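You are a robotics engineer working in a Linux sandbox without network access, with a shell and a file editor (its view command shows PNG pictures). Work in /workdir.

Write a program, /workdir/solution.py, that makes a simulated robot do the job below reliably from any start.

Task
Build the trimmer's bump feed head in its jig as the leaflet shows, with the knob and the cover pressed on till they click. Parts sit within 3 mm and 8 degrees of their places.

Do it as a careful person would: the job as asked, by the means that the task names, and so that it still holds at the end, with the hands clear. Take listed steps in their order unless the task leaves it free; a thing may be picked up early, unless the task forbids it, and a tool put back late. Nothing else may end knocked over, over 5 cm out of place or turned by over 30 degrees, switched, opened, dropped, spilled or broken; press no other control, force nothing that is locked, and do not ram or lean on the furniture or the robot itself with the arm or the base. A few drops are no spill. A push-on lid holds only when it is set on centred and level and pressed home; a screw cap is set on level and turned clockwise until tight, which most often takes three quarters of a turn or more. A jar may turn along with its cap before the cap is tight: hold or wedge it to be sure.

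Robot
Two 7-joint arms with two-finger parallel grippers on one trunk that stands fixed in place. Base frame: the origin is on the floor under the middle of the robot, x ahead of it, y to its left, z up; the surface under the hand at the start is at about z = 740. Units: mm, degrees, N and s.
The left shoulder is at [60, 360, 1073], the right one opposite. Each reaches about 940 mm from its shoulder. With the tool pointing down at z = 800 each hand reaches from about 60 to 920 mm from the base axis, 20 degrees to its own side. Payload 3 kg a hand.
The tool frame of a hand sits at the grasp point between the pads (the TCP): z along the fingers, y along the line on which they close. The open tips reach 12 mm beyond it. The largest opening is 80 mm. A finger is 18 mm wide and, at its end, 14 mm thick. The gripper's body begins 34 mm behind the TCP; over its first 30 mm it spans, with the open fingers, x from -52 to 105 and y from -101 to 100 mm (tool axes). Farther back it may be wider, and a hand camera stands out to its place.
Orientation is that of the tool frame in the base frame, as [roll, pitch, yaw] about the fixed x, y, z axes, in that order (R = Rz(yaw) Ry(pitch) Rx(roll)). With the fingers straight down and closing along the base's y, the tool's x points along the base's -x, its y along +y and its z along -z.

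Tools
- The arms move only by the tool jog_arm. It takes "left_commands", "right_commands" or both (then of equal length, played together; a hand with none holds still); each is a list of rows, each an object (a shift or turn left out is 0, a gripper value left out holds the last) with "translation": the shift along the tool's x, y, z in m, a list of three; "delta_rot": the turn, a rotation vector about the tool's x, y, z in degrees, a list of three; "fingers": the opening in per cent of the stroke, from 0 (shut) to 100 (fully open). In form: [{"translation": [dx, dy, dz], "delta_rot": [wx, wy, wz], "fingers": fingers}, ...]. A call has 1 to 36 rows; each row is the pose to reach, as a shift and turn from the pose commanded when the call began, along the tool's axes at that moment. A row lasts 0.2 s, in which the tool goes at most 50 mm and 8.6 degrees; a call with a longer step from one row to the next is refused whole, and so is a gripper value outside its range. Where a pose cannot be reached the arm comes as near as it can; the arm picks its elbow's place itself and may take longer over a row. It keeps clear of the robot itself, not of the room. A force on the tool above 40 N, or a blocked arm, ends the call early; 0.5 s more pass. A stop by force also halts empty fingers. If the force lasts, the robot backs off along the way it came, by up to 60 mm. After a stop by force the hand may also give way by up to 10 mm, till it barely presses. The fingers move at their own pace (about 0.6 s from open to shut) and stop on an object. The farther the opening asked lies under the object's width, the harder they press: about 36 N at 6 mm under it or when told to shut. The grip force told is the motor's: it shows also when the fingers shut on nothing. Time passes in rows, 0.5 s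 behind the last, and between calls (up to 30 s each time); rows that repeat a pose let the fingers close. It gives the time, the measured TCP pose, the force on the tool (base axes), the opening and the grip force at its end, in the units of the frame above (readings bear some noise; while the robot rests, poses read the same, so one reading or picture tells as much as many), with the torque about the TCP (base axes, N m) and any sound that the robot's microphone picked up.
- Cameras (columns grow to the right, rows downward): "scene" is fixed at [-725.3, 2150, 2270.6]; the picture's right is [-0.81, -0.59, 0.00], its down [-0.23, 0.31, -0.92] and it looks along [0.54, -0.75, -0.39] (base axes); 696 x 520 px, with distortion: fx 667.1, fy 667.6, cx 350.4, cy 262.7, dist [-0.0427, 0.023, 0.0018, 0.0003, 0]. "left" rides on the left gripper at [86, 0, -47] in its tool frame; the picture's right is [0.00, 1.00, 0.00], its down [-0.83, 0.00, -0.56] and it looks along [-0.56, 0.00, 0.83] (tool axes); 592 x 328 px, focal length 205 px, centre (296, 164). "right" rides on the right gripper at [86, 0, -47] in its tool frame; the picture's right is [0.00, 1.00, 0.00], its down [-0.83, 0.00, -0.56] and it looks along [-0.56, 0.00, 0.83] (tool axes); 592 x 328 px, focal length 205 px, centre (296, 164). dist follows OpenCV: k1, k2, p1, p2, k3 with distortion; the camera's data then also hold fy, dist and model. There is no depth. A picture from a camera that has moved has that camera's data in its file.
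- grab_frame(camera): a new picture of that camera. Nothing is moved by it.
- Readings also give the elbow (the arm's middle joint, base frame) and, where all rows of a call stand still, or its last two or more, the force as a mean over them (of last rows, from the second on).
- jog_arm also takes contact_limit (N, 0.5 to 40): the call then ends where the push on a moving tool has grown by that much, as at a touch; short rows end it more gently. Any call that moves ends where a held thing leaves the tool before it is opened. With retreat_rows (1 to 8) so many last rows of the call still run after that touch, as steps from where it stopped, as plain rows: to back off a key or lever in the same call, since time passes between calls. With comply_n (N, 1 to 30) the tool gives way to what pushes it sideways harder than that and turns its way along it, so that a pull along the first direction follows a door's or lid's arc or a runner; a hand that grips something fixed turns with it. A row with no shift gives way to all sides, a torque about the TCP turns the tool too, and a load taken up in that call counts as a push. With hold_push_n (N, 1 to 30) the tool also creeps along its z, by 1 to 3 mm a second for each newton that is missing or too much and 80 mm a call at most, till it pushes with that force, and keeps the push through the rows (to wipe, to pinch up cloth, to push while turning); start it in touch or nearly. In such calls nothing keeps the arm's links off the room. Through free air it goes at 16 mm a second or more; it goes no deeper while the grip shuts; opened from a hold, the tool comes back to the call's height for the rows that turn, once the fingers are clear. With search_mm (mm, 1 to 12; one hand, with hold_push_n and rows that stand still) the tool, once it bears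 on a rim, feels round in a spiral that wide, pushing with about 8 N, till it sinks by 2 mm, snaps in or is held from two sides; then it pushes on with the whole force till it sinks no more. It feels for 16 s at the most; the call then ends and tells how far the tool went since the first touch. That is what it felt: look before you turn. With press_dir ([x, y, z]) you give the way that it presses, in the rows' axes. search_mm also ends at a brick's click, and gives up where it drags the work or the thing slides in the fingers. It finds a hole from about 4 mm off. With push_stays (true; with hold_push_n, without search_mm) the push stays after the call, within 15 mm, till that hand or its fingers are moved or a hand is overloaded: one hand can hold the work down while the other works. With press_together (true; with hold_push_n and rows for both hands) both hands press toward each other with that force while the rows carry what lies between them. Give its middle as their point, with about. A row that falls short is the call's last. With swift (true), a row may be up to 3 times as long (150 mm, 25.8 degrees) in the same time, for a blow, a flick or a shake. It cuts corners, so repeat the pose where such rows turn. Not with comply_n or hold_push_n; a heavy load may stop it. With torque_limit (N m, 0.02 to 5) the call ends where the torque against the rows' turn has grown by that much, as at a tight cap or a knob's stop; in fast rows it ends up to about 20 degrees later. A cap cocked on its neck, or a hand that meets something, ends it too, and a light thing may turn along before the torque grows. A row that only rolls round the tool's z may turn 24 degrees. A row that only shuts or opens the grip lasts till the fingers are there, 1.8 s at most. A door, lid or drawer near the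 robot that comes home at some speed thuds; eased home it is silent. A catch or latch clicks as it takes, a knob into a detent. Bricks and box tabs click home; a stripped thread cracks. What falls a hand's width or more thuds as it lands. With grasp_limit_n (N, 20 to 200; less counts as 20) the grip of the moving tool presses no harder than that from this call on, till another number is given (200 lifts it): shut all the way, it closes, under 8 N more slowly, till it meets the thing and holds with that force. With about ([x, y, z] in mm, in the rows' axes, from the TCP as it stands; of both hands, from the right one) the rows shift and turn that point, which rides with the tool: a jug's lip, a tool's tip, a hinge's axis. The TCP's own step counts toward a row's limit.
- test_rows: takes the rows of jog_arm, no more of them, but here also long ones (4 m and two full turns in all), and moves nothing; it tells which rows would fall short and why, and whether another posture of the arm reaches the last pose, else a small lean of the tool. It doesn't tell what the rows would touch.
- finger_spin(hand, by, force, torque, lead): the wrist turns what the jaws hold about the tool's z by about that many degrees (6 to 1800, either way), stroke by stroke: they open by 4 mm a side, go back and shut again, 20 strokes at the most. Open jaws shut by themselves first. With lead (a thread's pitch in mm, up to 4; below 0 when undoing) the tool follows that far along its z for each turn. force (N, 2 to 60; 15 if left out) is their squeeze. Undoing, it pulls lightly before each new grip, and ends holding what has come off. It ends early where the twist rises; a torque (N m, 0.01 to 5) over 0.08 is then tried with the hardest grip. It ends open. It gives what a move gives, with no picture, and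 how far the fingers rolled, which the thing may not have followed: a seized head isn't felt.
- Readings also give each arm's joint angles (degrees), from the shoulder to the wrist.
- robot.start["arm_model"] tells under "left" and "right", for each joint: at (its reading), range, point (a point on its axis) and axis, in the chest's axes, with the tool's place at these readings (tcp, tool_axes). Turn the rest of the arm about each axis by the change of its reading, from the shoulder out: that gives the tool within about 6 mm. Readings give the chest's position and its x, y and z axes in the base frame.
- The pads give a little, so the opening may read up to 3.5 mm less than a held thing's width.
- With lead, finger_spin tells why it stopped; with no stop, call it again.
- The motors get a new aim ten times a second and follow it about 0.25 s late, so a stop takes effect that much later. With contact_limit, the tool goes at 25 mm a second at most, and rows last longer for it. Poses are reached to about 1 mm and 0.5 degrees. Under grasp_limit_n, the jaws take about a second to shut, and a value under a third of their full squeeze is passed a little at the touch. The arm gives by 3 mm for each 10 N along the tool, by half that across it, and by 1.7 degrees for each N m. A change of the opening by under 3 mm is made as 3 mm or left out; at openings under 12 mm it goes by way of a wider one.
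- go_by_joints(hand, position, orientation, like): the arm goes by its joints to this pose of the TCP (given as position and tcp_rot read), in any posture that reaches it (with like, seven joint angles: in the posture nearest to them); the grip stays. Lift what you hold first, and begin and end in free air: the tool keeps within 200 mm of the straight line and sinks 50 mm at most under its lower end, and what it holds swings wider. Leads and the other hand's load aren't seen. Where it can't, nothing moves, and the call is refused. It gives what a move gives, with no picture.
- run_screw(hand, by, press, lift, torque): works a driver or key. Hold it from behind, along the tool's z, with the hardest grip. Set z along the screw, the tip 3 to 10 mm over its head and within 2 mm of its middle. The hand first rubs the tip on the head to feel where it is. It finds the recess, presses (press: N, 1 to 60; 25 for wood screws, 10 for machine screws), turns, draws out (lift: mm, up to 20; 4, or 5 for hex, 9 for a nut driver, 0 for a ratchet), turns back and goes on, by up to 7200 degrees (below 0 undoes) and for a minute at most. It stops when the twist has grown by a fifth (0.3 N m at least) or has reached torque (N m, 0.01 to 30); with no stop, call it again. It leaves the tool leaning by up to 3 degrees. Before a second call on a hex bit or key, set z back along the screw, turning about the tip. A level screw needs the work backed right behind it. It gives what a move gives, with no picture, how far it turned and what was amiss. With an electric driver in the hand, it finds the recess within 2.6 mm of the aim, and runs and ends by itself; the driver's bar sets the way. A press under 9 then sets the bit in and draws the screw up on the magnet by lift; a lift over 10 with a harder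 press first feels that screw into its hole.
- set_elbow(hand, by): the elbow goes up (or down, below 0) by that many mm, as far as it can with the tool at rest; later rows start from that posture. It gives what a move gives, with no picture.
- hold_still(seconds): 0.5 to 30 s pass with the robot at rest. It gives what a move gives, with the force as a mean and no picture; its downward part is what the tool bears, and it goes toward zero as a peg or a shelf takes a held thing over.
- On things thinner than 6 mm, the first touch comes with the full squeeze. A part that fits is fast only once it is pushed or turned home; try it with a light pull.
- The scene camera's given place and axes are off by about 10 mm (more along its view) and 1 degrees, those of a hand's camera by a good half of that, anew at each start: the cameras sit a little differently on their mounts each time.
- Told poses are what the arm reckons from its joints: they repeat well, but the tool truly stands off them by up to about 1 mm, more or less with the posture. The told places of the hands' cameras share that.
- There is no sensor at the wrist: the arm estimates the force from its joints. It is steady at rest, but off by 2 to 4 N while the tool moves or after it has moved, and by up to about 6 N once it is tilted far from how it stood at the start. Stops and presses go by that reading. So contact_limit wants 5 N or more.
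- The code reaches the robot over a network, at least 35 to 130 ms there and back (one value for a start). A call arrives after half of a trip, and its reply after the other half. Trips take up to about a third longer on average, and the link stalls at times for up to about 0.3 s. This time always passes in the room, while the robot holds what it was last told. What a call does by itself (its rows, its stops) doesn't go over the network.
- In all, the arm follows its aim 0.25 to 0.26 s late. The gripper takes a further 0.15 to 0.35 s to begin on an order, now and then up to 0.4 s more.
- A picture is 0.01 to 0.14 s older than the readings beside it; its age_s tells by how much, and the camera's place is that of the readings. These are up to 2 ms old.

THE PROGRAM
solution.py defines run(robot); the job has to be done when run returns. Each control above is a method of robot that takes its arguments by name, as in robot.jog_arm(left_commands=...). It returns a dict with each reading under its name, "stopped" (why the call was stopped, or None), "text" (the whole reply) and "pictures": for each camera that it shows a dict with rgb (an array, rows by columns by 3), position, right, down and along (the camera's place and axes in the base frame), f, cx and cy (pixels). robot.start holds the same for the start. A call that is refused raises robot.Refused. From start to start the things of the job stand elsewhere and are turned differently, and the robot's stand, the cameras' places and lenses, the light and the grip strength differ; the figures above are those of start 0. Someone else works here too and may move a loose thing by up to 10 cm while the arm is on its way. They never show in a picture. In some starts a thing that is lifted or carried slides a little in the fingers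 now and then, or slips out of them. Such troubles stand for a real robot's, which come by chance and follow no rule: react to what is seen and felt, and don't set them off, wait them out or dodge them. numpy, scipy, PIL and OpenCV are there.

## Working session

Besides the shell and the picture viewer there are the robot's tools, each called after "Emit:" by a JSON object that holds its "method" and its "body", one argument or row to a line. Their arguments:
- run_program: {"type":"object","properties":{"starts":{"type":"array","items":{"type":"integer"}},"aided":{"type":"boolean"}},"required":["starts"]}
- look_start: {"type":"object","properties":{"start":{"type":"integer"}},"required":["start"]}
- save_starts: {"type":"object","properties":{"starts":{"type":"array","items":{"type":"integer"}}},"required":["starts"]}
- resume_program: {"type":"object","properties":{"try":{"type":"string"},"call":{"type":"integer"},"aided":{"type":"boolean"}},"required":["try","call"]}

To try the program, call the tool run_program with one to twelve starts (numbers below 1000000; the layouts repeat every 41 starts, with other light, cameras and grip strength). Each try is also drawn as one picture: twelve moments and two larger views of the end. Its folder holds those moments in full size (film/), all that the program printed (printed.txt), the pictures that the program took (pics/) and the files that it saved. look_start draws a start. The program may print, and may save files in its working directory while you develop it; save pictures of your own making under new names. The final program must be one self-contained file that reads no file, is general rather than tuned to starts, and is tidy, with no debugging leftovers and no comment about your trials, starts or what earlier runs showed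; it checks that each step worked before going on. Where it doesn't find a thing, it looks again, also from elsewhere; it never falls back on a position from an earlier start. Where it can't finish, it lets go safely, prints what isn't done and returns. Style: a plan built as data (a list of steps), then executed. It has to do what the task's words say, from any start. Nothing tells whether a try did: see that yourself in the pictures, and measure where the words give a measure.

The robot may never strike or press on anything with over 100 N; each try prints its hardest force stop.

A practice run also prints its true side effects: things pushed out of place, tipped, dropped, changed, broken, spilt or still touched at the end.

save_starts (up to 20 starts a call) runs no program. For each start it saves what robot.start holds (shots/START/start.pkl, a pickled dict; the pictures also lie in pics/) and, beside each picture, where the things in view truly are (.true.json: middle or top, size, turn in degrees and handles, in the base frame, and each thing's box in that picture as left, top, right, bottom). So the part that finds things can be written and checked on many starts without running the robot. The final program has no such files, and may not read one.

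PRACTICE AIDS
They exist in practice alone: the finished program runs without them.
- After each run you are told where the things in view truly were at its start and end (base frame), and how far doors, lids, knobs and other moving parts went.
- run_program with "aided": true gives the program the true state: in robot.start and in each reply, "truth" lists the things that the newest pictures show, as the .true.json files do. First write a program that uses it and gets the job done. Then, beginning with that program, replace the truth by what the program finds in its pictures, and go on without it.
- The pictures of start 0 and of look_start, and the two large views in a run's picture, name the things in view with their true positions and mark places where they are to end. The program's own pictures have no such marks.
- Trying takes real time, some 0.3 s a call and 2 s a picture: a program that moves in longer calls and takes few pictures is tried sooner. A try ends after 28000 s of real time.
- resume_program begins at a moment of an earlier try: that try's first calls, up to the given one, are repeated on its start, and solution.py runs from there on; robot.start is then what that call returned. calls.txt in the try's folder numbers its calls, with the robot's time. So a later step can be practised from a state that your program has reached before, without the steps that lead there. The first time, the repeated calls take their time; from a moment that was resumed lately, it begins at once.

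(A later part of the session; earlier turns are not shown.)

```bash
cd /workdir; ls; wc -l src/* dev/*; cat src/a_geometry.py src/b_motion.py
```

```text
dev
pics
runs
shots
solution.py
src
start0
tab.py
   167 src/a_geometry.py
   244 src/b_motion.py
   178 src/c_vision.py
    37 src/d_models.py
    92 src/e_metal.py
    96 src/f_finding.py
   162 src/g_parts.py
   275 src/h_bench.py
   147 src/i_grips.py
    58 dev/base.py
     5 dev/build.py
     8 dev/cal6.py
    91 dev/collect.py
    80 dev/data.py
     8 dev/fake.py
    62 dev/fit0.py
    17 dev/fit1.py
    28 dev/kin.py
    13 dev/mont.py
    21 dev/ortho.py
    24 dev/s_kit.py
    32 dev/s_parts.py
    34 dev/shape.py
    10 dev/t_find.py
    11 dev/t_find2.py
     6 dev/t_find3.py
    15 dev/t_first.py
    15 dev/t_gbj.py
    46 dev/t_grips.py
    20 dev/t_kit.py
    15 dev/t_kit2.py
    21 dev/t_parts.py
    15 dev/t_route.py
    17 dev/t_route2.py
    36 dev/t_small.py
    26 dev/t_small2.py
  2132 total
"""Builds the trimmer's bump feed head in its jig, in the order of the leaflet.

Lengths are in mm, angles in degrees, poses are 4 x 4 matrices in the base frame.
"""
import itertools
from dataclasses import dataclass, field

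import cv2
import numpy as np
from scipy import ndimage
from scipy.spatial.transform import Rotation

TABLE = 740.0
SIDES = ("left", "right")


class Trouble(Exception):
    """Something did not work this time."""


class Moved(Trouble):
    """A part is not where it was last seen."""


class NoWay(Trouble):
    """An arm has no free way to where it should go, and has not moved."""


# ---------------------------------------------------------------- geometry

def shift(x=0.0, y=0.0, z=0.0):
    pose = np.eye(4)
    pose[:3, 3] = x, y, z
    return pose


def turn(axes, *angles):
    pose = np.eye(4)
    pose[:3, :3] = Rotation.from_euler(axes, [angles], degrees=True).as_matrix()[0]
    return pose


def nudge(pose, by):
    """The pose shifted by by[:3] and turned about its own origin by by[3:], in base axes."""
    moved = pose.copy()
    moved[:3, :3] = Rotation.from_rotvec(by[3:6], degrees=True).as_matrix() @ pose[:3, :3]
    moved[:3, 3] += by[:3]
    return moved


def apply(pose, points):
    """Points carried by one pose or by a stack of poses."""
    return points @ np.swapaxes(pose[..., :3, :3], -1, -2) + pose[..., None, :3, 3]


def fingers_down(yaw=0.0, lean=0.0):
    """The tool's turn; at yaw 0 its camera looks ahead, and a lean points the fingers ahead."""
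    return turn("yz", 180 - lean, yaw)


def heading(pose):
    return np.degrees(np.arctan2(pose[1, 0], pose[0, 0]))


def tilt(pose):
    return np.degrees(np.arccos(np.clip(pose[2, 2], -1, 1)))


def grid(*axes):
    return np.array(list(itertools.product(*axes)), float)


def span(reach, step):
    count = int(round(reach / step))
    return np.arange(-count, count + 1) * float(step)


def unit(vectors):
    return vectors / (np.linalg.norm(vectors, axis=-1, keepdims=True) + 1e-9)


def inv(pose):
    return np.linalg.inv(pose)


class Solid:
    """A box (size: its half widths), or a cylinder or hexagon (size: its radius), from z0 to z1.

    A cylinder may be bored, and slit so far to both sides of its y axis.
    """

    def __init__(self, kind, size, z0, z1, at=np.eye(4), bore=0.0, slit=0.0):
        self.kind, self.size, self.bore, self.slit = kind, size, bore, slit
        self.half = (z1 - z0) / 2
        self.pose = at @ shift(z=z0 + self.half)
        self.extent = np.array([*size, self.half] if kind == "box" else [size, size, self.half])

    def moved(self, pose):
        return Solid(self.kind, self.size, -self.half, self.half, pose @ self.pose, self.bore, self.slit)

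    def distance(self, points):
        """Signed distance from the surface."""
        x, y, z = np.moveaxis(np.abs((points - self.pose[:3, 3]) @ self.pose[:3, :3]), -1, 0)
        if self.kind == "box":
            x, y = x - self.size[0], y - self.size[1]
            side = np.where((x > 0) & (y > 0), np.hypot(x, y), np.maximum(x, y))
        elif self.kind == "hexagon":
            side = np.maximum(y, 0.866 * x + 0.5 * y) - 0.866 * self.size
        else:
            radius = np.hypot(x, y)
            side = np.maximum(radius - self.size, self.bore - radius if self.bore else -np.inf)
            side = np.maximum(side, self.slit - x if self.slit else -np.inf)
        z = z - self.half
        return np.where((side > 0) & (z > 0), np.hypot(side, z), np.maximum(side, z))

    def corners(self):
        return apply(self.pose, grid(*[(-1, 1)] * 3) * self.extent)

    def edges(self, step, eye=None):
        """Points along the edges and the edges' directions; for an eye, a cylinder's outline too."""
        up, lines, uprights = np.array([0, 0, self.half]), [], []
        if self.kind == "round":
            for radius in filter(None, (self.size, self.bore)):
                angle = np.linspace(0, 2 * np.pi, max(8, int(6.3 * radius / step)), endpoint=False)
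                ring = np.c_[np.cos(angle), np.sin(angle), 0 * angle]
                lines += [(radius * ring + end, np.cross([0, 0, 1], ring)) for end in (up, -up)]
            if eye is not None:
                x, y, _ = (eye - self.pose[:3, 3]) @ self.pose[:3, :3]
                if np.hypot(x, y) > self.size:
                    angle = np.arctan2(y, x) + np.arccos(self.size / np.hypot(x, y)) * np.array([1, -1])
                    uprights = self.size * np.c_[np.cos(angle), np.sin(angle), 0 * angle]
        else:
            angle = np.radians(np.arange(0, 360, 60))
            uprights = (self.extent * [(1, 1, 0), (-1, 1, 0), (-1, -1, 0), (1, -1, 0)] if self.kind == "box"
                        else self.size * np.c_[np.cos(angle), np.sin(angle), 0 * angle])
            for a, b in zip(uprights, np.roll(uprights, 1, 0)):
                lines += [segment(a + end, b + end, step) for end in (up, -up)]
        lines += [segment(foot - up, foot + up, step) for foot in uprights]
        points, directions = join(lines)
        kept = np.abs(points[:, 0]) >= self.slit
        return apply(self.pose, points[kept]), directions[kept] @ self.pose[:3, :3].T


def segment(a, b, step):
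    count = int(round(np.linalg.norm(b - a) / step))
    return a + (np.arange(count)[:, None] + 0.5) / max(count, 1) * (b - a), np.tile(unit(b - a), (count, 1))


def join(lines):
    return np.vstack([line[0] for line in lines]), np.vstack([line[1] for line in lines])


def placed(solids, pose):
    return [solid.moved(pose) for solid in solids]


def distance(solids, points, within=60.0):
    """Each point's distance from the nearest solid, told exactly up to `within`."""
    nearest = np.full(points.shape[:-1], within)
    if points.size:
        flat = points.reshape(-1, 3)
        low, high = flat.min(0) - within, flat.max(0) + within
        for solid in solids:
            reach = np.abs(solid.pose[:3, :3]) @ solid.extent
            if np.all(solid.pose[:3, 3] + reach > low) and np.all(solid.pose[:3, 3] - reach < high):
                nearest = np.minimum(nearest, solid.distance(points))
    return nearest
from a_geometry import *  # DEV


# ---------------------------------------------------------------- the arms

CAMERA = shift(86, 0, -47) @ turn("zy", 90, -34.2)
FREE_AIR = 12.0
CAUTION = 15.0

# Room that the arms keep out of: round the head's mast, and outside the right upper arm,
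# where the workshop's pillar may stand out of the cameras' sight.
KEEP_OUT = [Solid("round", 70, 0, 2500), Solid("hexagon", 200, 0, 2500, shift(293, -559) @ turn("z", 45))]

# How far each elbow may be swung to the left of the line from its shoulder to its hand.
SWINGS = {"left": (0, -60, 60, -130, 130), "right": (40, 80, 120, 160, 200, 240)}


def finger_solids(opening):
    return [Solid("box", (9, thick / 2), z0, z1, shift(y=sign * (opening / 2 + inset + thick / 2)))
            for sign in (1, -1) for inset, thick, z0, z1 in ((0, 14, -8, 12), (2, 18, -22, -8), (8, 19, -34, -22))]


PALM = [Solid("box", (20, 101), -100, -34), Solid("box", (7, 101), -67, -34),
        Solid("box", (16, 15), -83, -47, shift(-36)), Solid("box", (32, 8), -100, -64, shift(50)),
        Solid("box", (12, 12), -26, -4, CAMERA), Solid("round", 48, -160, -100)]


def cloud(solids, step):
    """Points on the solids' edges and corners."""
    return np.vstack([solid.edges(step)[0] for solid in solids]
                     + [solid.corners() for solid in solids if solid.kind == "box"])


def hand_cloud(opening, load=()):
    return np.vstack([cloud(PALM, 13), cloud([*finger_solids(opening), *load], 8)])


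class Arm:
    """Kinematics of one arm, for many postures at a time."""

    LINK_RADII = np.array([62] * 3 + [58] * 3 + [56] * 3 + [32] * 4 + [50] * 5)

    def __init__(self, start, side):
        model = start["arm_model"][side]
        chest = shift(*start["chest position"])
        chest[:3, :3] = np.array(start["chest axes"]).T
        self.zero, self.swings = np.array(model["at"]), np.array(SWINGS[side], float)
        self.limits = np.array(model["range"]) + [6, -6]
        self.limits[3, 0] = 36  # short of a stretched arm
        self.points = apply(chest, np.array(model["point"]))
        self.axes = unit(np.array(model["axis"]) @ chest[:3, :3].T)
        self.tool = shift(*model["tcp"])
        self.tool[:3, :3] = Rotation.from_matrix(np.array(model["tool_axes"]).T).as_matrix()
        self.tool = chest @ self.tool

    def forward(self, joints):
        """Tool poses, and a point and the direction of each joint's axis."""
        poses, points, axes = np.tile(np.eye(4), (len(joints), 1, 1)), [], []
        for point, axis, angle in zip(self.points, self.axes, np.radians(joints - self.zero).T):
            points.append(poses[:, :3, :3] @ point + poses[:, :3, 3])
            axes.append(poses[:, :3, :3] @ axis)
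            twist = np.zeros((4, 4))
            twist[:3, :3], twist[:3, 3] = np.cross(np.eye(3), axis), np.cross(point, axis)
            angle = angle[:, None, None]
            poses = poses @ (np.eye(4) + np.sin(angle) * twist + (1 - np.cos(angle)) * (twist @ twist))
        return poses @ self.tool, np.stack(points, 1), np.stack(axes, 1)

    def leftward(self, tools):
        """The level direction across the line from the shoulder to each wrist."""
        return unit(np.cross([0, 0, 1], tools[:, :3, 3] - 200 * tools[:, :3, 2] - self.points[0]))

    def swing(self, joints):
        tools, points, _ = self.forward(joints)
        return ((points[:, 3] - self.points[0]) * self.leftward(tools)).sum(1)

    def inverse(self, tools, swings, seeds=None):
        """Joints for the tool poses with the elbow so far swung, and which of them get there."""
        leftward = self.leftward(tools)
        if seeds is None:
            bearing = np.degrees(np.arctan2(-leftward[:, 0], leftward[:, 1]))
            yaw = np.degrees(np.arctan2(-tools[:, 0, 1], tools[:, 1, 1]))
            seeds = np.tile([0.0, 35, 0, 100, 0, 55, 0], (len(tools), 1))
            seeds[:, 0], seeds[:, 2], seeds[:, 4] = bearing + 0.35 * swings, -0.35 * swings, 0.2 * swings
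            seeds[:, 6] = (bearing - yaw - 0.1 * swings + 225) % 360 - 225
        joints, busy = seeds.copy(), np.arange(len(seeds))
        for _ in range(30):
            now, points, axes = self.forward(joints[busy])
            have, want, left = now[:, :3, :3], tools[busy, :3, :3], leftward[busy, None]
            error = np.c_[tools[busy, :3, 3] - now[:, :3, 3], 150 * np.cross(have, want, axis=1).sum(2),
                          swings[busy] - ((points[:, 3:4] - self.points[0]) * left).sum(2)[:, 0]]
            short = (np.abs(error[:, :6]).max(1) > 0.1) | (np.abs(error[:, 6]) > 3) | ((have * want).sum((1, 2)) < 2)
            elbow = (np.cross(axes, points[:, 3:4] - points) * left).sum(2) * (np.arange(7) < 3)
            rates = np.dstack([np.cross(axes, now[:, None, :3, 3] - points), 300 * axes, elbow])[short]
            busy = busy[short]
            if not len(busy):
                break
            step = rates @ np.linalg.solve(rates.transpose(0, 2, 1) @ rates + 60 * np.eye(7), error[short, :, None])
            step = np.degrees(step[..., 0])
            step /= np.maximum(1, np.abs(step).max(1, keepdims=True) / 22)
            joints[busy] = np.clip(joints[busy] + step, *self.limits.T)
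        return joints, ~np.isin(np.arange(len(seeds)), busy)

    def raised(self, joints):
        """Postures like this one with the hand higher up."""
        tool = self.forward(joints[None])[0][0]
        inward = unit((self.points[0] - tool[:3, 3]) * [1, 1, 0])
        lifts = ((0, 50), (20, 130), (40, max(TABLE + 340 - tool[2, 3], 20)))
        tools = np.array([shift(*(back * inward + [0, 0, up])) @ tool for back, up in lifts])
        lifted, there = self.inverse(tools, self.swing(joints[None]).repeat(3), np.tile(joints, (3, 1)))
        return lifted[there]

    def like(self, joints, tool):
        """A posture like this one for a tool pose nearby."""
        found, there = self.inverse(tool[None], self.swing(joints[None]), joints[None])
        return found[0] if there[0] else None

    def stops(self, a, b):
        """A joint move cut into short pieces, with the tool kept from sagging between its ends."""
        joints = np.linspace(a, b, int(np.max(np.abs(b - a) / [45, 30, 45, 45, 60, 60, 150])) + 2)
        tools = self.forward(joints)[0]
        tools[:, 2, 3] = np.maximum(tools[:, 2, 3], np.linspace(tools[0, 2, 3], tools[-1, 2, 3], len(joints)))
        lifted, there = self.inverse(tools, self.swing(joints), joints)
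        return np.where(there[:, None], lifted, joints)

    def strain(self, joints):
        """Grows towards the joints' limits and with a twisted upper arm or forearm."""
        slack = np.minimum(joints - self.limits[:, 0], self.limits[:, 1] - joints)
        return 3 * (np.maximum(1 - slack / 22, 0) ** 2).sum(1) + (joints[:, [2, 4]] ** 2).sum(1) / 100 ** 2

    def links(self, joints):
        """Centres of the spheres that cover the links."""
        _, points, axes = self.forward(joints)
        upper, elbow, wrist, flange = (points[:, j] for j in (2, 3, 4, 6))
        centres = [upper - back * axes[:, 2] for back in (30, 100, 170)]
        centres += [elbow + aside * axes[:, 3] for aside in (-55, 0, 55)]
        centres += [wrist - back * axes[:, 4] for back in (330, 270, 210)]
        centres += [wrist - back * axes[:, 4] + aside * axes[:, 5] for back in (140, 80) for aside in (-80, 80)]
        centres += [wrist + aside * axes[:, 5] for aside in (-75, 0, 75)]
        centres += [flange - back * axes[:, 6] for back in (70, 140)]
        return np.stack(centres, 1)


class Rig:
    """The robot, moved so that it keeps clear of the things it is told about."""

    def __init__(self, robot):
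        self.robot, self.state = robot, robot.start
        self.arms = {side: Arm(robot.start, side) for side in SIDES}

    def tool(self, side):
        return shift(*self.state[side + "_position"]) @ turn("xyz", *self.state[side + "_tcp_rot"])

    def joints(self, side):
        return np.array(self.state[side + "_joint angles"], float)

    def gap(self, side):
        return self.state[side + "_finger_gap"]

    def call(self, name, **arguments):
        try:
            self.state = {**self.state, **getattr(self.robot, name)(**arguments)}
        except self.robot.Refused as refusal:
            raise Trouble(f"{name} was refused: {refusal}") from refusal
        return self.state

    def jog(self, side, target, step=25.0, **options):
        """Goes straight to the target pose, and tells whether it got through without a stop."""
        change = inv(self.tool(side)) @ target
        twist = Rotation.from_matrix(change[:3, :3]).as_rotvec(degrees=True)
        count = int(min(max(np.linalg.norm(change[:3, 3]) / step, np.linalg.norm(twist) / 6), 35)) + 1
        rows = [{"translation": (change[:3, 3] * share / 1000).tolist(), "delta_rot": (twist * share).tolist()}
                for share in np.arange(1, count + 1) / count]
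        return not self.call("jog_arm", **{side + "_commands": rows}, **options)["stopped"]

    def fingers(self, side, opening, **options):
        self.call("jog_arm", **{side + "_commands": [{"fingers": float(np.clip(opening / 0.8, 0, 100))}]}, **options)

    def other_arm(self, side):
        other = SIDES[side == "left"]
        centres = self.arms[other].links(self.joints(other)[None])[0]
        return ([Solid("round", radius, -radius, radius, shift(*centre))
                 for centre, radius in zip(centres, Arm.LINK_RADII)]
                + placed([Solid("box", (105, 105), -130, 15)], self.tool(other)))

    def hand_room(self, side, tools, hand, things):
        """Room round each of the hand's points at each tool pose."""
        points = apply(tools, hand)
        return np.minimum(distance(things, points), distance(KEEP_OUT + self.other_arm(side), points) - CAUTION)

    def link_room(self, side, joints, things):
        solids = [solid for solid in things if solid.extent.max() > 40] + KEEP_OUT + self.other_arm(side)
        return distance(solids, self.arms[side].links(joints), 150.0) - Arm.LINK_RADII

    def postures(self, side, tools, hand, things, margin=FREE_AIR):
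        """For each tool pose the best joints, and their cost: infinite where there is no way."""
        arm, count = self.arms[side], len(SWINGS[side])
        best, cost = np.zeros((len(tools), 7)), np.full(len(tools), np.inf)
        near = np.flatnonzero(np.linalg.norm(tools[:, :3, 3] - 207 * tools[:, :3, 2] - arm.points[0], axis=1) < 810)
        room = self.hand_room(side, tools[near], hand, things).min(1, initial=60)
        near, room = near[room > margin], room[room > margin]
        joints, there = arm.inverse(np.repeat(tools[near], count, 0), np.tile(arm.swings, len(near)))
        costs = np.full(len(joints), np.inf)
        spare = self.link_room(side, joints[there], things).min(1, initial=60) - CAUTION
        costs[there] = np.where(spare > 0, arm.strain(joints[there]) + 2 * np.exp(-np.abs(spare) / 12), np.inf)
        choice = costs.reshape(-1, count).argmin(1) + count * np.arange(len(near))
        best[near], cost[near] = joints[choice], costs[choice] + 3 * np.exp((margin - room) / 3)
        return best, cost

    def route(self, side, goal, hand, things):
        """Postures, a short joint move apart, that lead to the goal through free air."""
        arm, start = self.arms[side], self.joints(side)

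        def room(joints):
            return np.hstack([self.hand_room(side, arm.forward(joints)[0], hand, things),
                              self.link_room(side, joints, things) + FREE_AIR / 2])

        def leg(a, b):
            stops = arm.stops(nodes[a], nodes[b])
            path = np.vstack([np.linspace(p, q, int(np.abs(p - q).max() / 4) + 3) for p, q in zip(stops, stops[1:])])
            needed = np.minimum(FREE_AIR, np.minimum(at_start if a == 0 else np.inf, at_goal) - 2)
            return list(stops[1:]) if np.all(room(path) > needed) else None

        inward = 45 if side == "right" else -10
        nodes = [start, goal, *arm.raised(start), *arm.raised(goal),
                 np.r_[inward - start[2], start[1:]], np.array([inward + 25, 5, -25, 104, 0, 72, goal[6]])]
        at_start, at_goal = room(np.array(nodes[:2]))
        ways = [(0, *via, 1) for count in range(4) for via in itertools.permutations(range(2, len(nodes)), count)]
        ways.sort(key=lambda way: sum(np.abs(nodes[a] - nodes[b]).max() + 15 for a, b in zip(way, way[1:])))
        legs = {}
        for way in ways:
            pairs = list(zip(way, way[1:]))
            if all(legs.get(pair, True) for pair in pairs) and all(
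                    legs.get(pair) or legs.setdefault(pair, leg(*pair)) for pair in pairs):
                return [joints for pair in pairs for joints in legs[pair]]
        raise NoWay(f"the {side} arm has no free way")

    def travel(self, side, goal, things, load=()):
        for joints in self.route(side, goal, hand_cloud(self.gap(side), load), things):
            tool = self.arms[side].forward(joints[None])[0][0]
            self.call("go_by_joints", hand=side, position=tool[:3, 3].tolist(), like=joints.tolist(),
                      orientation=Rotation.from_matrix(tool[:3, :3]).as_euler("xyz", degrees=True).tolist())
            astray = np.ptp(self.arms[side].links(np.array([joints, self.joints(side)])), axis=0).max()
            if self.state["stopped"] or astray > 40:
                raise Trouble(f"the {side} arm did not get where it was sent: {self.state['stopped']}")
```

```bash
cd /workdir; cat src/c_vision.py src/d_models.py src/e_metal.py
```

```text
from b_motion import *  # DEV


# ---------------------------------------------------------------- pictures

class View:
    """One picture of a hand camera. That camera's pictures share the correction of its mount and colours."""

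    def __init__(self, picture, tool, opening, mount, gain=1.0):
        self.rgb = np.asarray(picture["rgb"], np.float32) * np.float32(gain)
        self.told = shift(*picture["position"])
        self.told[:3, :3] = Rotation.from_matrix(np.c_[picture["right"], picture["down"], picture["along"]]).as_matrix()
        self.focus, self.centre = picture["f"], np.array([picture["cx"], picture["cy"]]) - 0.5
        self.tool, self.mount = tool, mount
        self.fingers = placed(finger_solids(opening), tool)
        self.fields = {}
        self.blocked = self.covered([], 3).astype(np.float32)

    def camera(self, mount=None):
        return self.told @ nudge(np.eye(4), self.mount if mount is None else mount)

    def eye(self):
        return self.camera()[:3, 3]

    def pixel(self, point):
        """The width of a pixel at that point."""
        return max((point - self.eye()) @ self.told[:3, 2], 30) / self.focus

    def project(self, points, mount=None):
        """Columns and rows; far outside the picture for what lies behind the camera."""
        camera = self.camera(mount)
        local = (points - camera[:3, 3]) @ camera[:3, :3]
        return local[..., :2] * (self.focus / np.maximum(local[..., 2:], 1e-2)) + self.centre

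    def covered(self, solids, grow):
        """The pixels that the solids or the fingers take up."""
        mask = np.zeros(self.rgb.shape[:2], np.uint8)
        for solid in [*solids, *self.fingers]:
            points = solid.edges(max(solid.extent.max() / 12, 1))[0]
            pixels = self.project(np.vstack([points, solid.corners()]) if solid.kind == "box" else points)
            pixels = pixels[np.abs(pixels).max(1) < 4000]
            if len(pixels) > 2:
                cv2.fillConvexPoly(mask, cv2.convexHull(np.round(pixels).astype(np.int32)), 1)
        return cv2.dilate(mask, cv2.getStructuringElement(cv2.MORPH_ELLIPSE, (2 * grow + 1,) * 2)) > 0

    def tint(self, *weights):
        """How far each pixel's colour leans to this mix of red, green and blue, whatever its brightness."""
        smooth = cv2.GaussianBlur(self.rgb, (0, 0), 0.8)
        return smooth @ np.float32(weights) / (smooth.mean(2) + 15)

    def edge_field(self, blur):
        """Edge direction as a doubled angle, near 1 in length on a clear edge and near 0 on a plain surface."""
        if blur not in self.fields:
            smooth = np.log(cv2.GaussianBlur(self.rgb, (0, 0), blur) + 30)
            across, down = (cv2.Sobel(smooth, cv2.CV_32F, *order, scale=1 / 8) for order in ((1, 0), (0, 1)))
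            energy = (across ** 2 + down ** 2).sum(2)
            floor = 6 * np.percentile(energy, 30) + 0.0004 / blur ** 2
            ridge = cv2.dilate(energy, np.ones((2 * int(blur + 0.5) + 1,) * 2, np.uint8))
            doubled = np.dstack([(across ** 2 - down ** 2).sum(2), 2 * (across * down).sum(2)])
            self.fields[blur] = doubled / (ridge + floor)[..., None]
        return self.fields[blur]

    def shows(self, points, solids):
        """Which points are in the picture, and not behind the solids or the fingers."""
        pixels = self.project(points)
        seen = np.all((pixels > 3) & (pixels < np.array(self.rgb.shape[1::-1]) - 4), 1)
        seen &= lookup(self.blocked, pixels) == 0
        rays = unit(self.eye() - points[seen])[:, None] * np.geomspace(0.7, 120, 26)[:, None]
        seen[seen] = distance(solids, points[seen, None] + rays, 0.0).min(1) > -0.15
        return seen

    def traced(self, points, directions, solids):
        """Those points of some lines that this view shows, and the lines' normals in the picture."""
        seen = self.shows(points, solids)
        points, directions = points[seen], directions[seen]
        along = self.project(points + 0.1 * directions) - self.project(points)
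        kept = np.linalg.norm(along, axis=1) * np.linalg.norm(points - self.eye(), axis=1) > 0.02 * self.focus
        return points[kept], unit(along[kept])[:, ::-1] * [-1, 1]

    def outline(self, solids, spacing, others=()):
        """The solids' edges, traced with points so many pixels apart."""
        lines = [solid.edges(spacing * self.pixel(solid.pose[:3, 3]), self.eye()) for solid in solids]
        return self.traced(*join(lines), [*solids, *others])

    def agreement(self, points, normals, blur):
        """From -1 to 1: how well the picture's edges at the points lie across the normals."""
        doubled = np.c_[normals[:, 0] ** 2 - normals[:, 1] ** 2, 2 * normals[:, 0] * normals[:, 1]]
        return (lookup(self.edge_field(blur), self.project(points)) * doubled).sum(-1)

    def nearest_edges(self, points, normals, reach):
        """For each point the pixel of the best edge along its normal, and from 0 to 1 how clear that edge is."""
        pixels, steps = self.project(points), span(reach + 1.5, 0.25)
        lines = pixels[:, None] + steps[:, None] * normals[:, None]
        profile = sum(lookup(self.rgb, lines + aside * normals[:, None, ::-1] * [1, -1], cv2.INTER_CUBIC)
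                      for aside in (-1, 0, 1)) / 3
        slope = np.linalg.norm(profile[:, 4:] - profile[:, :-4], axis=2) / (profile.mean((1, 2))[:, None] + 30)
        steps, rows = steps[2:-2], np.arange(len(points))[:, None]
        summit = ndimage.maximum_filter1d(slope, 5) == slope
        summit[:, :3] = summit[:, -3:] = False
        merit = summit * np.sqrt(slope) * np.exp(-0.5 * (steps / (0.7 * reach)) ** 2)
        window = np.clip(merit.argmax(1), 3, len(steps) - 4)[:, None] + np.arange(-3, 4)
        crest = slope[rows, window]
        weights = crest - crest.min(1, keepdims=True) + 1e-9
        offsets = (weights * steps[window]).sum(1) / weights.sum(1)
        clearness = summit.any(1) * crest[:, 3] ** 2 / (crest[:, 3] ** 2 + 0.08 ** 2)
        return pixels + offsets[:, None] * normals, clearness


def lookup(image, pixels, how=cv2.INTER_LINEAR):
    """The image's values at any array of pixel places, 0 outside it."""
    flat = pixels.reshape(-1, 2).astype(np.float32)
    rows = np.pad(flat, ((0, 1024 - len(flat) % 1024), (0, 0))).reshape(-1, 1024, 2)
    values = cv2.remap(image.astype(np.float32, copy=False), rows, None, how)
    return values.reshape(-1, *image.shape[2:])[:len(flat)].reshape(pixels.shape[:-1] + image.shape[2:])


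def top_map(views, images, weights, cells):
    """The views' images laid on the cells and averaged, and the weight that each cell got."""
    total = count = 0
    for view, image, weight in zip(views, images, weights):
        pixels = view.project(cells)
        total, count = total + lookup(image * weight, pixels), count + lookup(weight, pixels)
    return total / np.maximum(count, 1e-3), count


# ---------------------------------------------------------------- fitting models to pictures

FLAT, RAISED, TILTING, ANY_WAY = (0, 1, 5), (0, 1, 2, 5), (0, 1, 2, 3, 4), range(6)
MOUNT_DOUBT = np.array([4, 4, 9, 0.6, 0.6, 0.6])


def score(views, model, pose, others=(), blur=1.0):
    """The mean agreement of the pictures with the model's edges."""
    votes = np.concatenate([view.agreement(*view.outline(placed(model, pose), 2.5, others), blur) for view in views])
    return votes.sum() / (len(votes) + 20)


def scan(views, model, poses, offsets, others=(), blur=1.5):
    """Tries each pose at each offset; gives for each pose the best score and place, the best first."""
    results = []
    for pose in poses:
        total, count = np.zeros(len(offsets)), 20
        for view in views:
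            points, normals = view.outline(placed(model, pose), 2.5 * blur, others)
            total += view.agreement(points + offsets[:, None], normals, blur).sum(1)
            count += len(points)
        results.append((total.max() / count, shift(*offsets[total.argmax()]) @ pose))
    return sorted(results, key=lambda result: -result[0])


def fit(views, model, pose, free, reaches=(3, 2, 1.5), others=(), mount=None):
    """Moves the model in its free ways till its edges lie on the pictures'; corrects a camera's mount as well."""
    free = [*free, *range(6, 6 if mount is None else 12)]
    for reach in reaches:
        matches = []
        for view in views:
            points, normals = view.outline(placed(model, pose), 3, others)
            if len(points):
                matches.append((view, apply(inv(pose), points), normals, *view.nearest_edges(points, normals, reach)))
        if not matches:
            break

        def misses(change):
            return np.concatenate([((view.project(apply(nudge(pose, change), local), view.mount + change[6:]) - found)
                                    * normals).sum(1) for view, local, normals, found, _ in matches])

        missed, clearness = misses(np.zeros(12)), np.concatenate([match[-1] for match in matches])
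        rates = np.array([(misses(0.01 * axis) - missed) / 0.01 for axis in np.eye(12)[free]])
        stiffness = np.r_[np.full(6, 0.05), 10 / MOUNT_DOUBT ** 2][free]
        held = np.r_[np.zeros(6), np.zeros(6) if mount is None else mount][free]
        change = np.zeros(12)
        for softness in np.geomspace(reach, max(reach / 4, 0.5), 8):
            weighted = rates * clearness / (1 + ((missed + change[free] @ rates) / softness) ** 2)
            change[free] = -np.linalg.solve(weighted @ rates.T + np.diag(stiffness), weighted @ missed + stiffness * held)
        pose = nudge(pose, change)
        if mount is not None:
            mount += change[6:]
    return pose
from c_vision import *  # DEV


# ---------------------------------------------------------------- the kit

def rounds(*sizes, at=np.eye(4)):
    return [Solid("round", radius, z0, z1, at) for radius, z0, z1 in sizes]


def mirrored(size, z0, z1, x, y):
    return [Solid("box", size, z0, z1, shift(*at)) for at in {(x, y), (-x, y), (x, -y), (-x, -y)}]


# The kit's frame has its origin on the table under the housing, and x points to the leaflet.
BOARD = [Solid("box", (100, 240), 2, 14, shift(20))]
FIXTURES = [*rounds((34, 14, 30), (21, 30, 34), at=shift(50, -180)), *rounds((15.3, 14, 18), at=shift(-30, -105)),
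            *rounds((8.2, 14, 36), at=shift(-35, 95)), *rounds((9, 14, 22), at=shift(65, 95)),
            *rounds((11.2, 14, 20), at=shift(55, 180)), Solid("box", (33, 33), 14, 26),
            *(Solid("box", (12.6, 7.6), 14, 17.3, shift(-35, y)) for y in (150, 205))]
HOUSING = [Solid("round", 46, 27, 58.5, bore=43, slit=13), *rounds((43, 28, 31), (9.5, 31, 40.3)),
           *mirrored((3.6, 1.4), 27, 58, 9.95, 44), *mirrored((6.35, 1.4), 27, 40.5, 0, 44),
           *mirrored((2.7, 1.4), 43, 57, 46.7, 12.2)]

# A part's frame has its origin in the part's middle, and the kit's axes once the part is fitted.
BOLT = [Solid("hexagon", 7.5, 5.5, 16), *rounds((3.9, -16, 5.5))]
EYELET = [*mirrored((9, 1.1), -9, 9.2, 0, 3.05), Solid("box", (6, 1.95), -9, 9),
          *rounds((2.6, -4.15, 4.15), at=turn("x", 90))]
SPRING = [Solid("round", 12.5, -13, 13, bore=10.5)]
SPOOL = rounds((37, -18.3, -16.5), (34.7, -16.5, 1.7), (37, 1.7, 4.1), (17, 4.1, 18.2))
KNOB = rounds((26, -13.2, -10.4), (21.9, -10.4, 8.9), (19.5, 8.9, 12.8))
COVER = [Solid("round", 46, 1.2, 2.8, bore=23), Solid("round", 27.8, 2.8, 13.7, bore=23),
         *mirrored((1.45, 10.2), -13.5, 2.8, 47.75, 0)]

# The leaflet is a tent card; its frame has its origin at the middle of its front foot.
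SHEET = turn("y", 27)
LEAFLET = [Solid("box", (2, 212), 0, 299, SHEET @ shift(1)), Solid("box", (2, 212), 0, 273, shift(193) @ turn("y", -12.5)),
           Solid("box", (25, 205), 0, 190, shift(135)), Solid("box", (96, 212), 0, 3, shift(97))]
from d_models import *  # DEV


# ---------------------------------------------------------------- bright metal

# Neither the green top nor wood, in light or shade, has any of this mix of red, green and blue; grey has.
FOREIGN = np.float32([0.18, -0.71, 0.67])


def skin(solids, step):
    """Points all over the surface, and the normal at each, as long as the area that it stands for."""
    reach = np.max([np.abs(solid.pose[:3, :3]) @ solid.extent + np.abs(solid.pose[:3, 3]) for solid in solids], 0)
    points = grid(*(span(size + step, step) for size in reach))
    depth = distance(solids, points)
    points, depth = points[(depth <= 0) & (depth > -step)], depth[(depth <= 0) & (depth > -step)]
    normals = unit(np.stack([distance(solids, points + axis) - depth for axis in 1e-3 * np.eye(3)], 1)
                   - np.stack([distance(solids, points - axis) - depth for axis in 1e-3 * np.eye(3)], 1))
    return points - depth[:, None] * normals, normals * step ** 2


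class Gleam:
    """The shine round one spot of a view. Bright metal shows where it mirrors the room, not the table."""

    def __init__(self, view, spot, others):
        self.view, self.others, self.scale = view, others, view.pixel(spot)
        window = np.zeros(view.rgb.shape[:2], np.uint8)
        ball = view.project(spot + 28 * unit(grid(*[(-1, -0.4, 0.4, 1)] * 3)))
        cv2.fillConvexPoly(window, cv2.convexHull(np.clip(ball, -4000, 4000).astype(np.int32)), 1)
        self.window = (window * ~view.covered(others, 2)).astype(np.float32)
        shine = view.rgb @ FOREIGN
        known = cv2.GaussianBlur(shine, (0, 0), 1.0)[self.window > 0]
        self.shine = (shine - (np.percentile(known, 35) if len(known) else 0)) * self.window
        self.images = {}

    def image(self, blur):
        if blur not in self.images:
            smooth = cv2.GaussianBlur(self.shine, (0, 0), max(blur / self.scale, 0.6))
            self.images[blur] = cv2.GaussianBlur(smooth, (0, 0), max(blur / self.scale, 0.6)) / (np.linalg.norm(smooth) + 20)
        return self.images[blur]

    def template(self, part, pose, hiding):
        """The part's points that shine in this view, a weight for each, and the share that the window shows."""
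        points, normals = apply(pose, part.skin[0]), part.skin[1] @ pose[:3, :3].T
        to_eye, sizes = unit(self.view.eye() - points), np.linalg.norm(normals, axis=1)
        areas = (to_eye * normals).sum(1)
        weights = areas * np.clip(3 * (2 * areas * normals[:, 2] / (sizes ** 2 + 1e-9) - to_eye[:, 2]) + 0.5, 0, 1)
        if part.wire:
            weights = 0.3 * sizes
        lit = np.flatnonzero(weights > 0)
        lit = lit[self.view.shows(points[lit], [] if part.wire else placed(part.model, pose))]
        whole = weights[lit].sum() + 1e-6
        lit = lit[self.view.shows(points[lit], hiding)]
        pixels = self.view.project(points[lit])
        weights = weights[lit] * lookup(self.window, pixels) / self.scale ** 2
        if weights.sum() < 3:
            return part.skin[0][:1], np.zeros(1), 0.0
        pixels = np.round(pixels - pixels.min(0) + 10).astype(int)
        canvas = np.zeros(pixels.max(0) + 10, np.float32)
        np.add.at(canvas, tuple(pixels.T), weights)
        share = weights.sum() * self.scale ** 2 / whole
        weights = weights / np.maximum(cv2.GaussianBlur(canvas, (0, 0), 1.0)[tuple(pixels.T)], 1)
        canvas[:] = 0
        np.add.at(canvas, tuple(pixels.T), weights)
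        norm = np.linalg.norm(cv2.GaussianBlur(canvas, (0, 0), max(part.blur / self.scale, 0.6)))
        return part.skin[0][lit], weights / norm, share


def likeness(gleams, part, pose, hiding):
    """A function that tells from 0 to 1 how well the shine, and a wire's edges, fit the part at poses near this one."""
    templates = [gleam.template(part, pose, hiding) for gleam in gleams]
    shares = sum(share for _, _, share in templates) + 0.1
    coils = [gleam.view.traced(apply(pose, part.wire[0]), part.wire[1] @ pose[:3, :3].T, hiding)
             for gleam in gleams if part.wire]

    def like(poses):
        shine = sum(share / shares * lookup(gleam.image(part.blur), gleam.view.project(apply(poses, points))) @ weights
                    for gleam, (points, weights, share) in zip(gleams, templates))
        edges = sum(gleam.view.agreement(apply(poses @ inv(pose), points), normals, 0.6).sum(-1)
                    for gleam, (points, normals) in zip(gleams, coils))
        return 0.7 * shine + 1.2 * edges / (sum(len(points) for points, _ in coils) + 20) if part.wire else shine

    return like


def polish(gleams, part, pose, hiding):
    """The best pose near this one, and how well it fits."""
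    for step in (0.9, 0.45, 0.2):
        shifts = grid(span(2 * step, step), span(2 * step, step), span(step, step))
        poses = np.repeat([nudge(pose, [0, 0, 0, 0, 0, yaw]) for yaw in span(10 * step, 5 * step)], len(shifts), 0)
        poses[:, :3, 3] += np.tile(shifts, (5, 1))
        pose = poses[likeness(gleams, part, pose, hiding)(poses).argmax()]
    return float(likeness(gleams, part, pose, hiding)(pose)), pose
```

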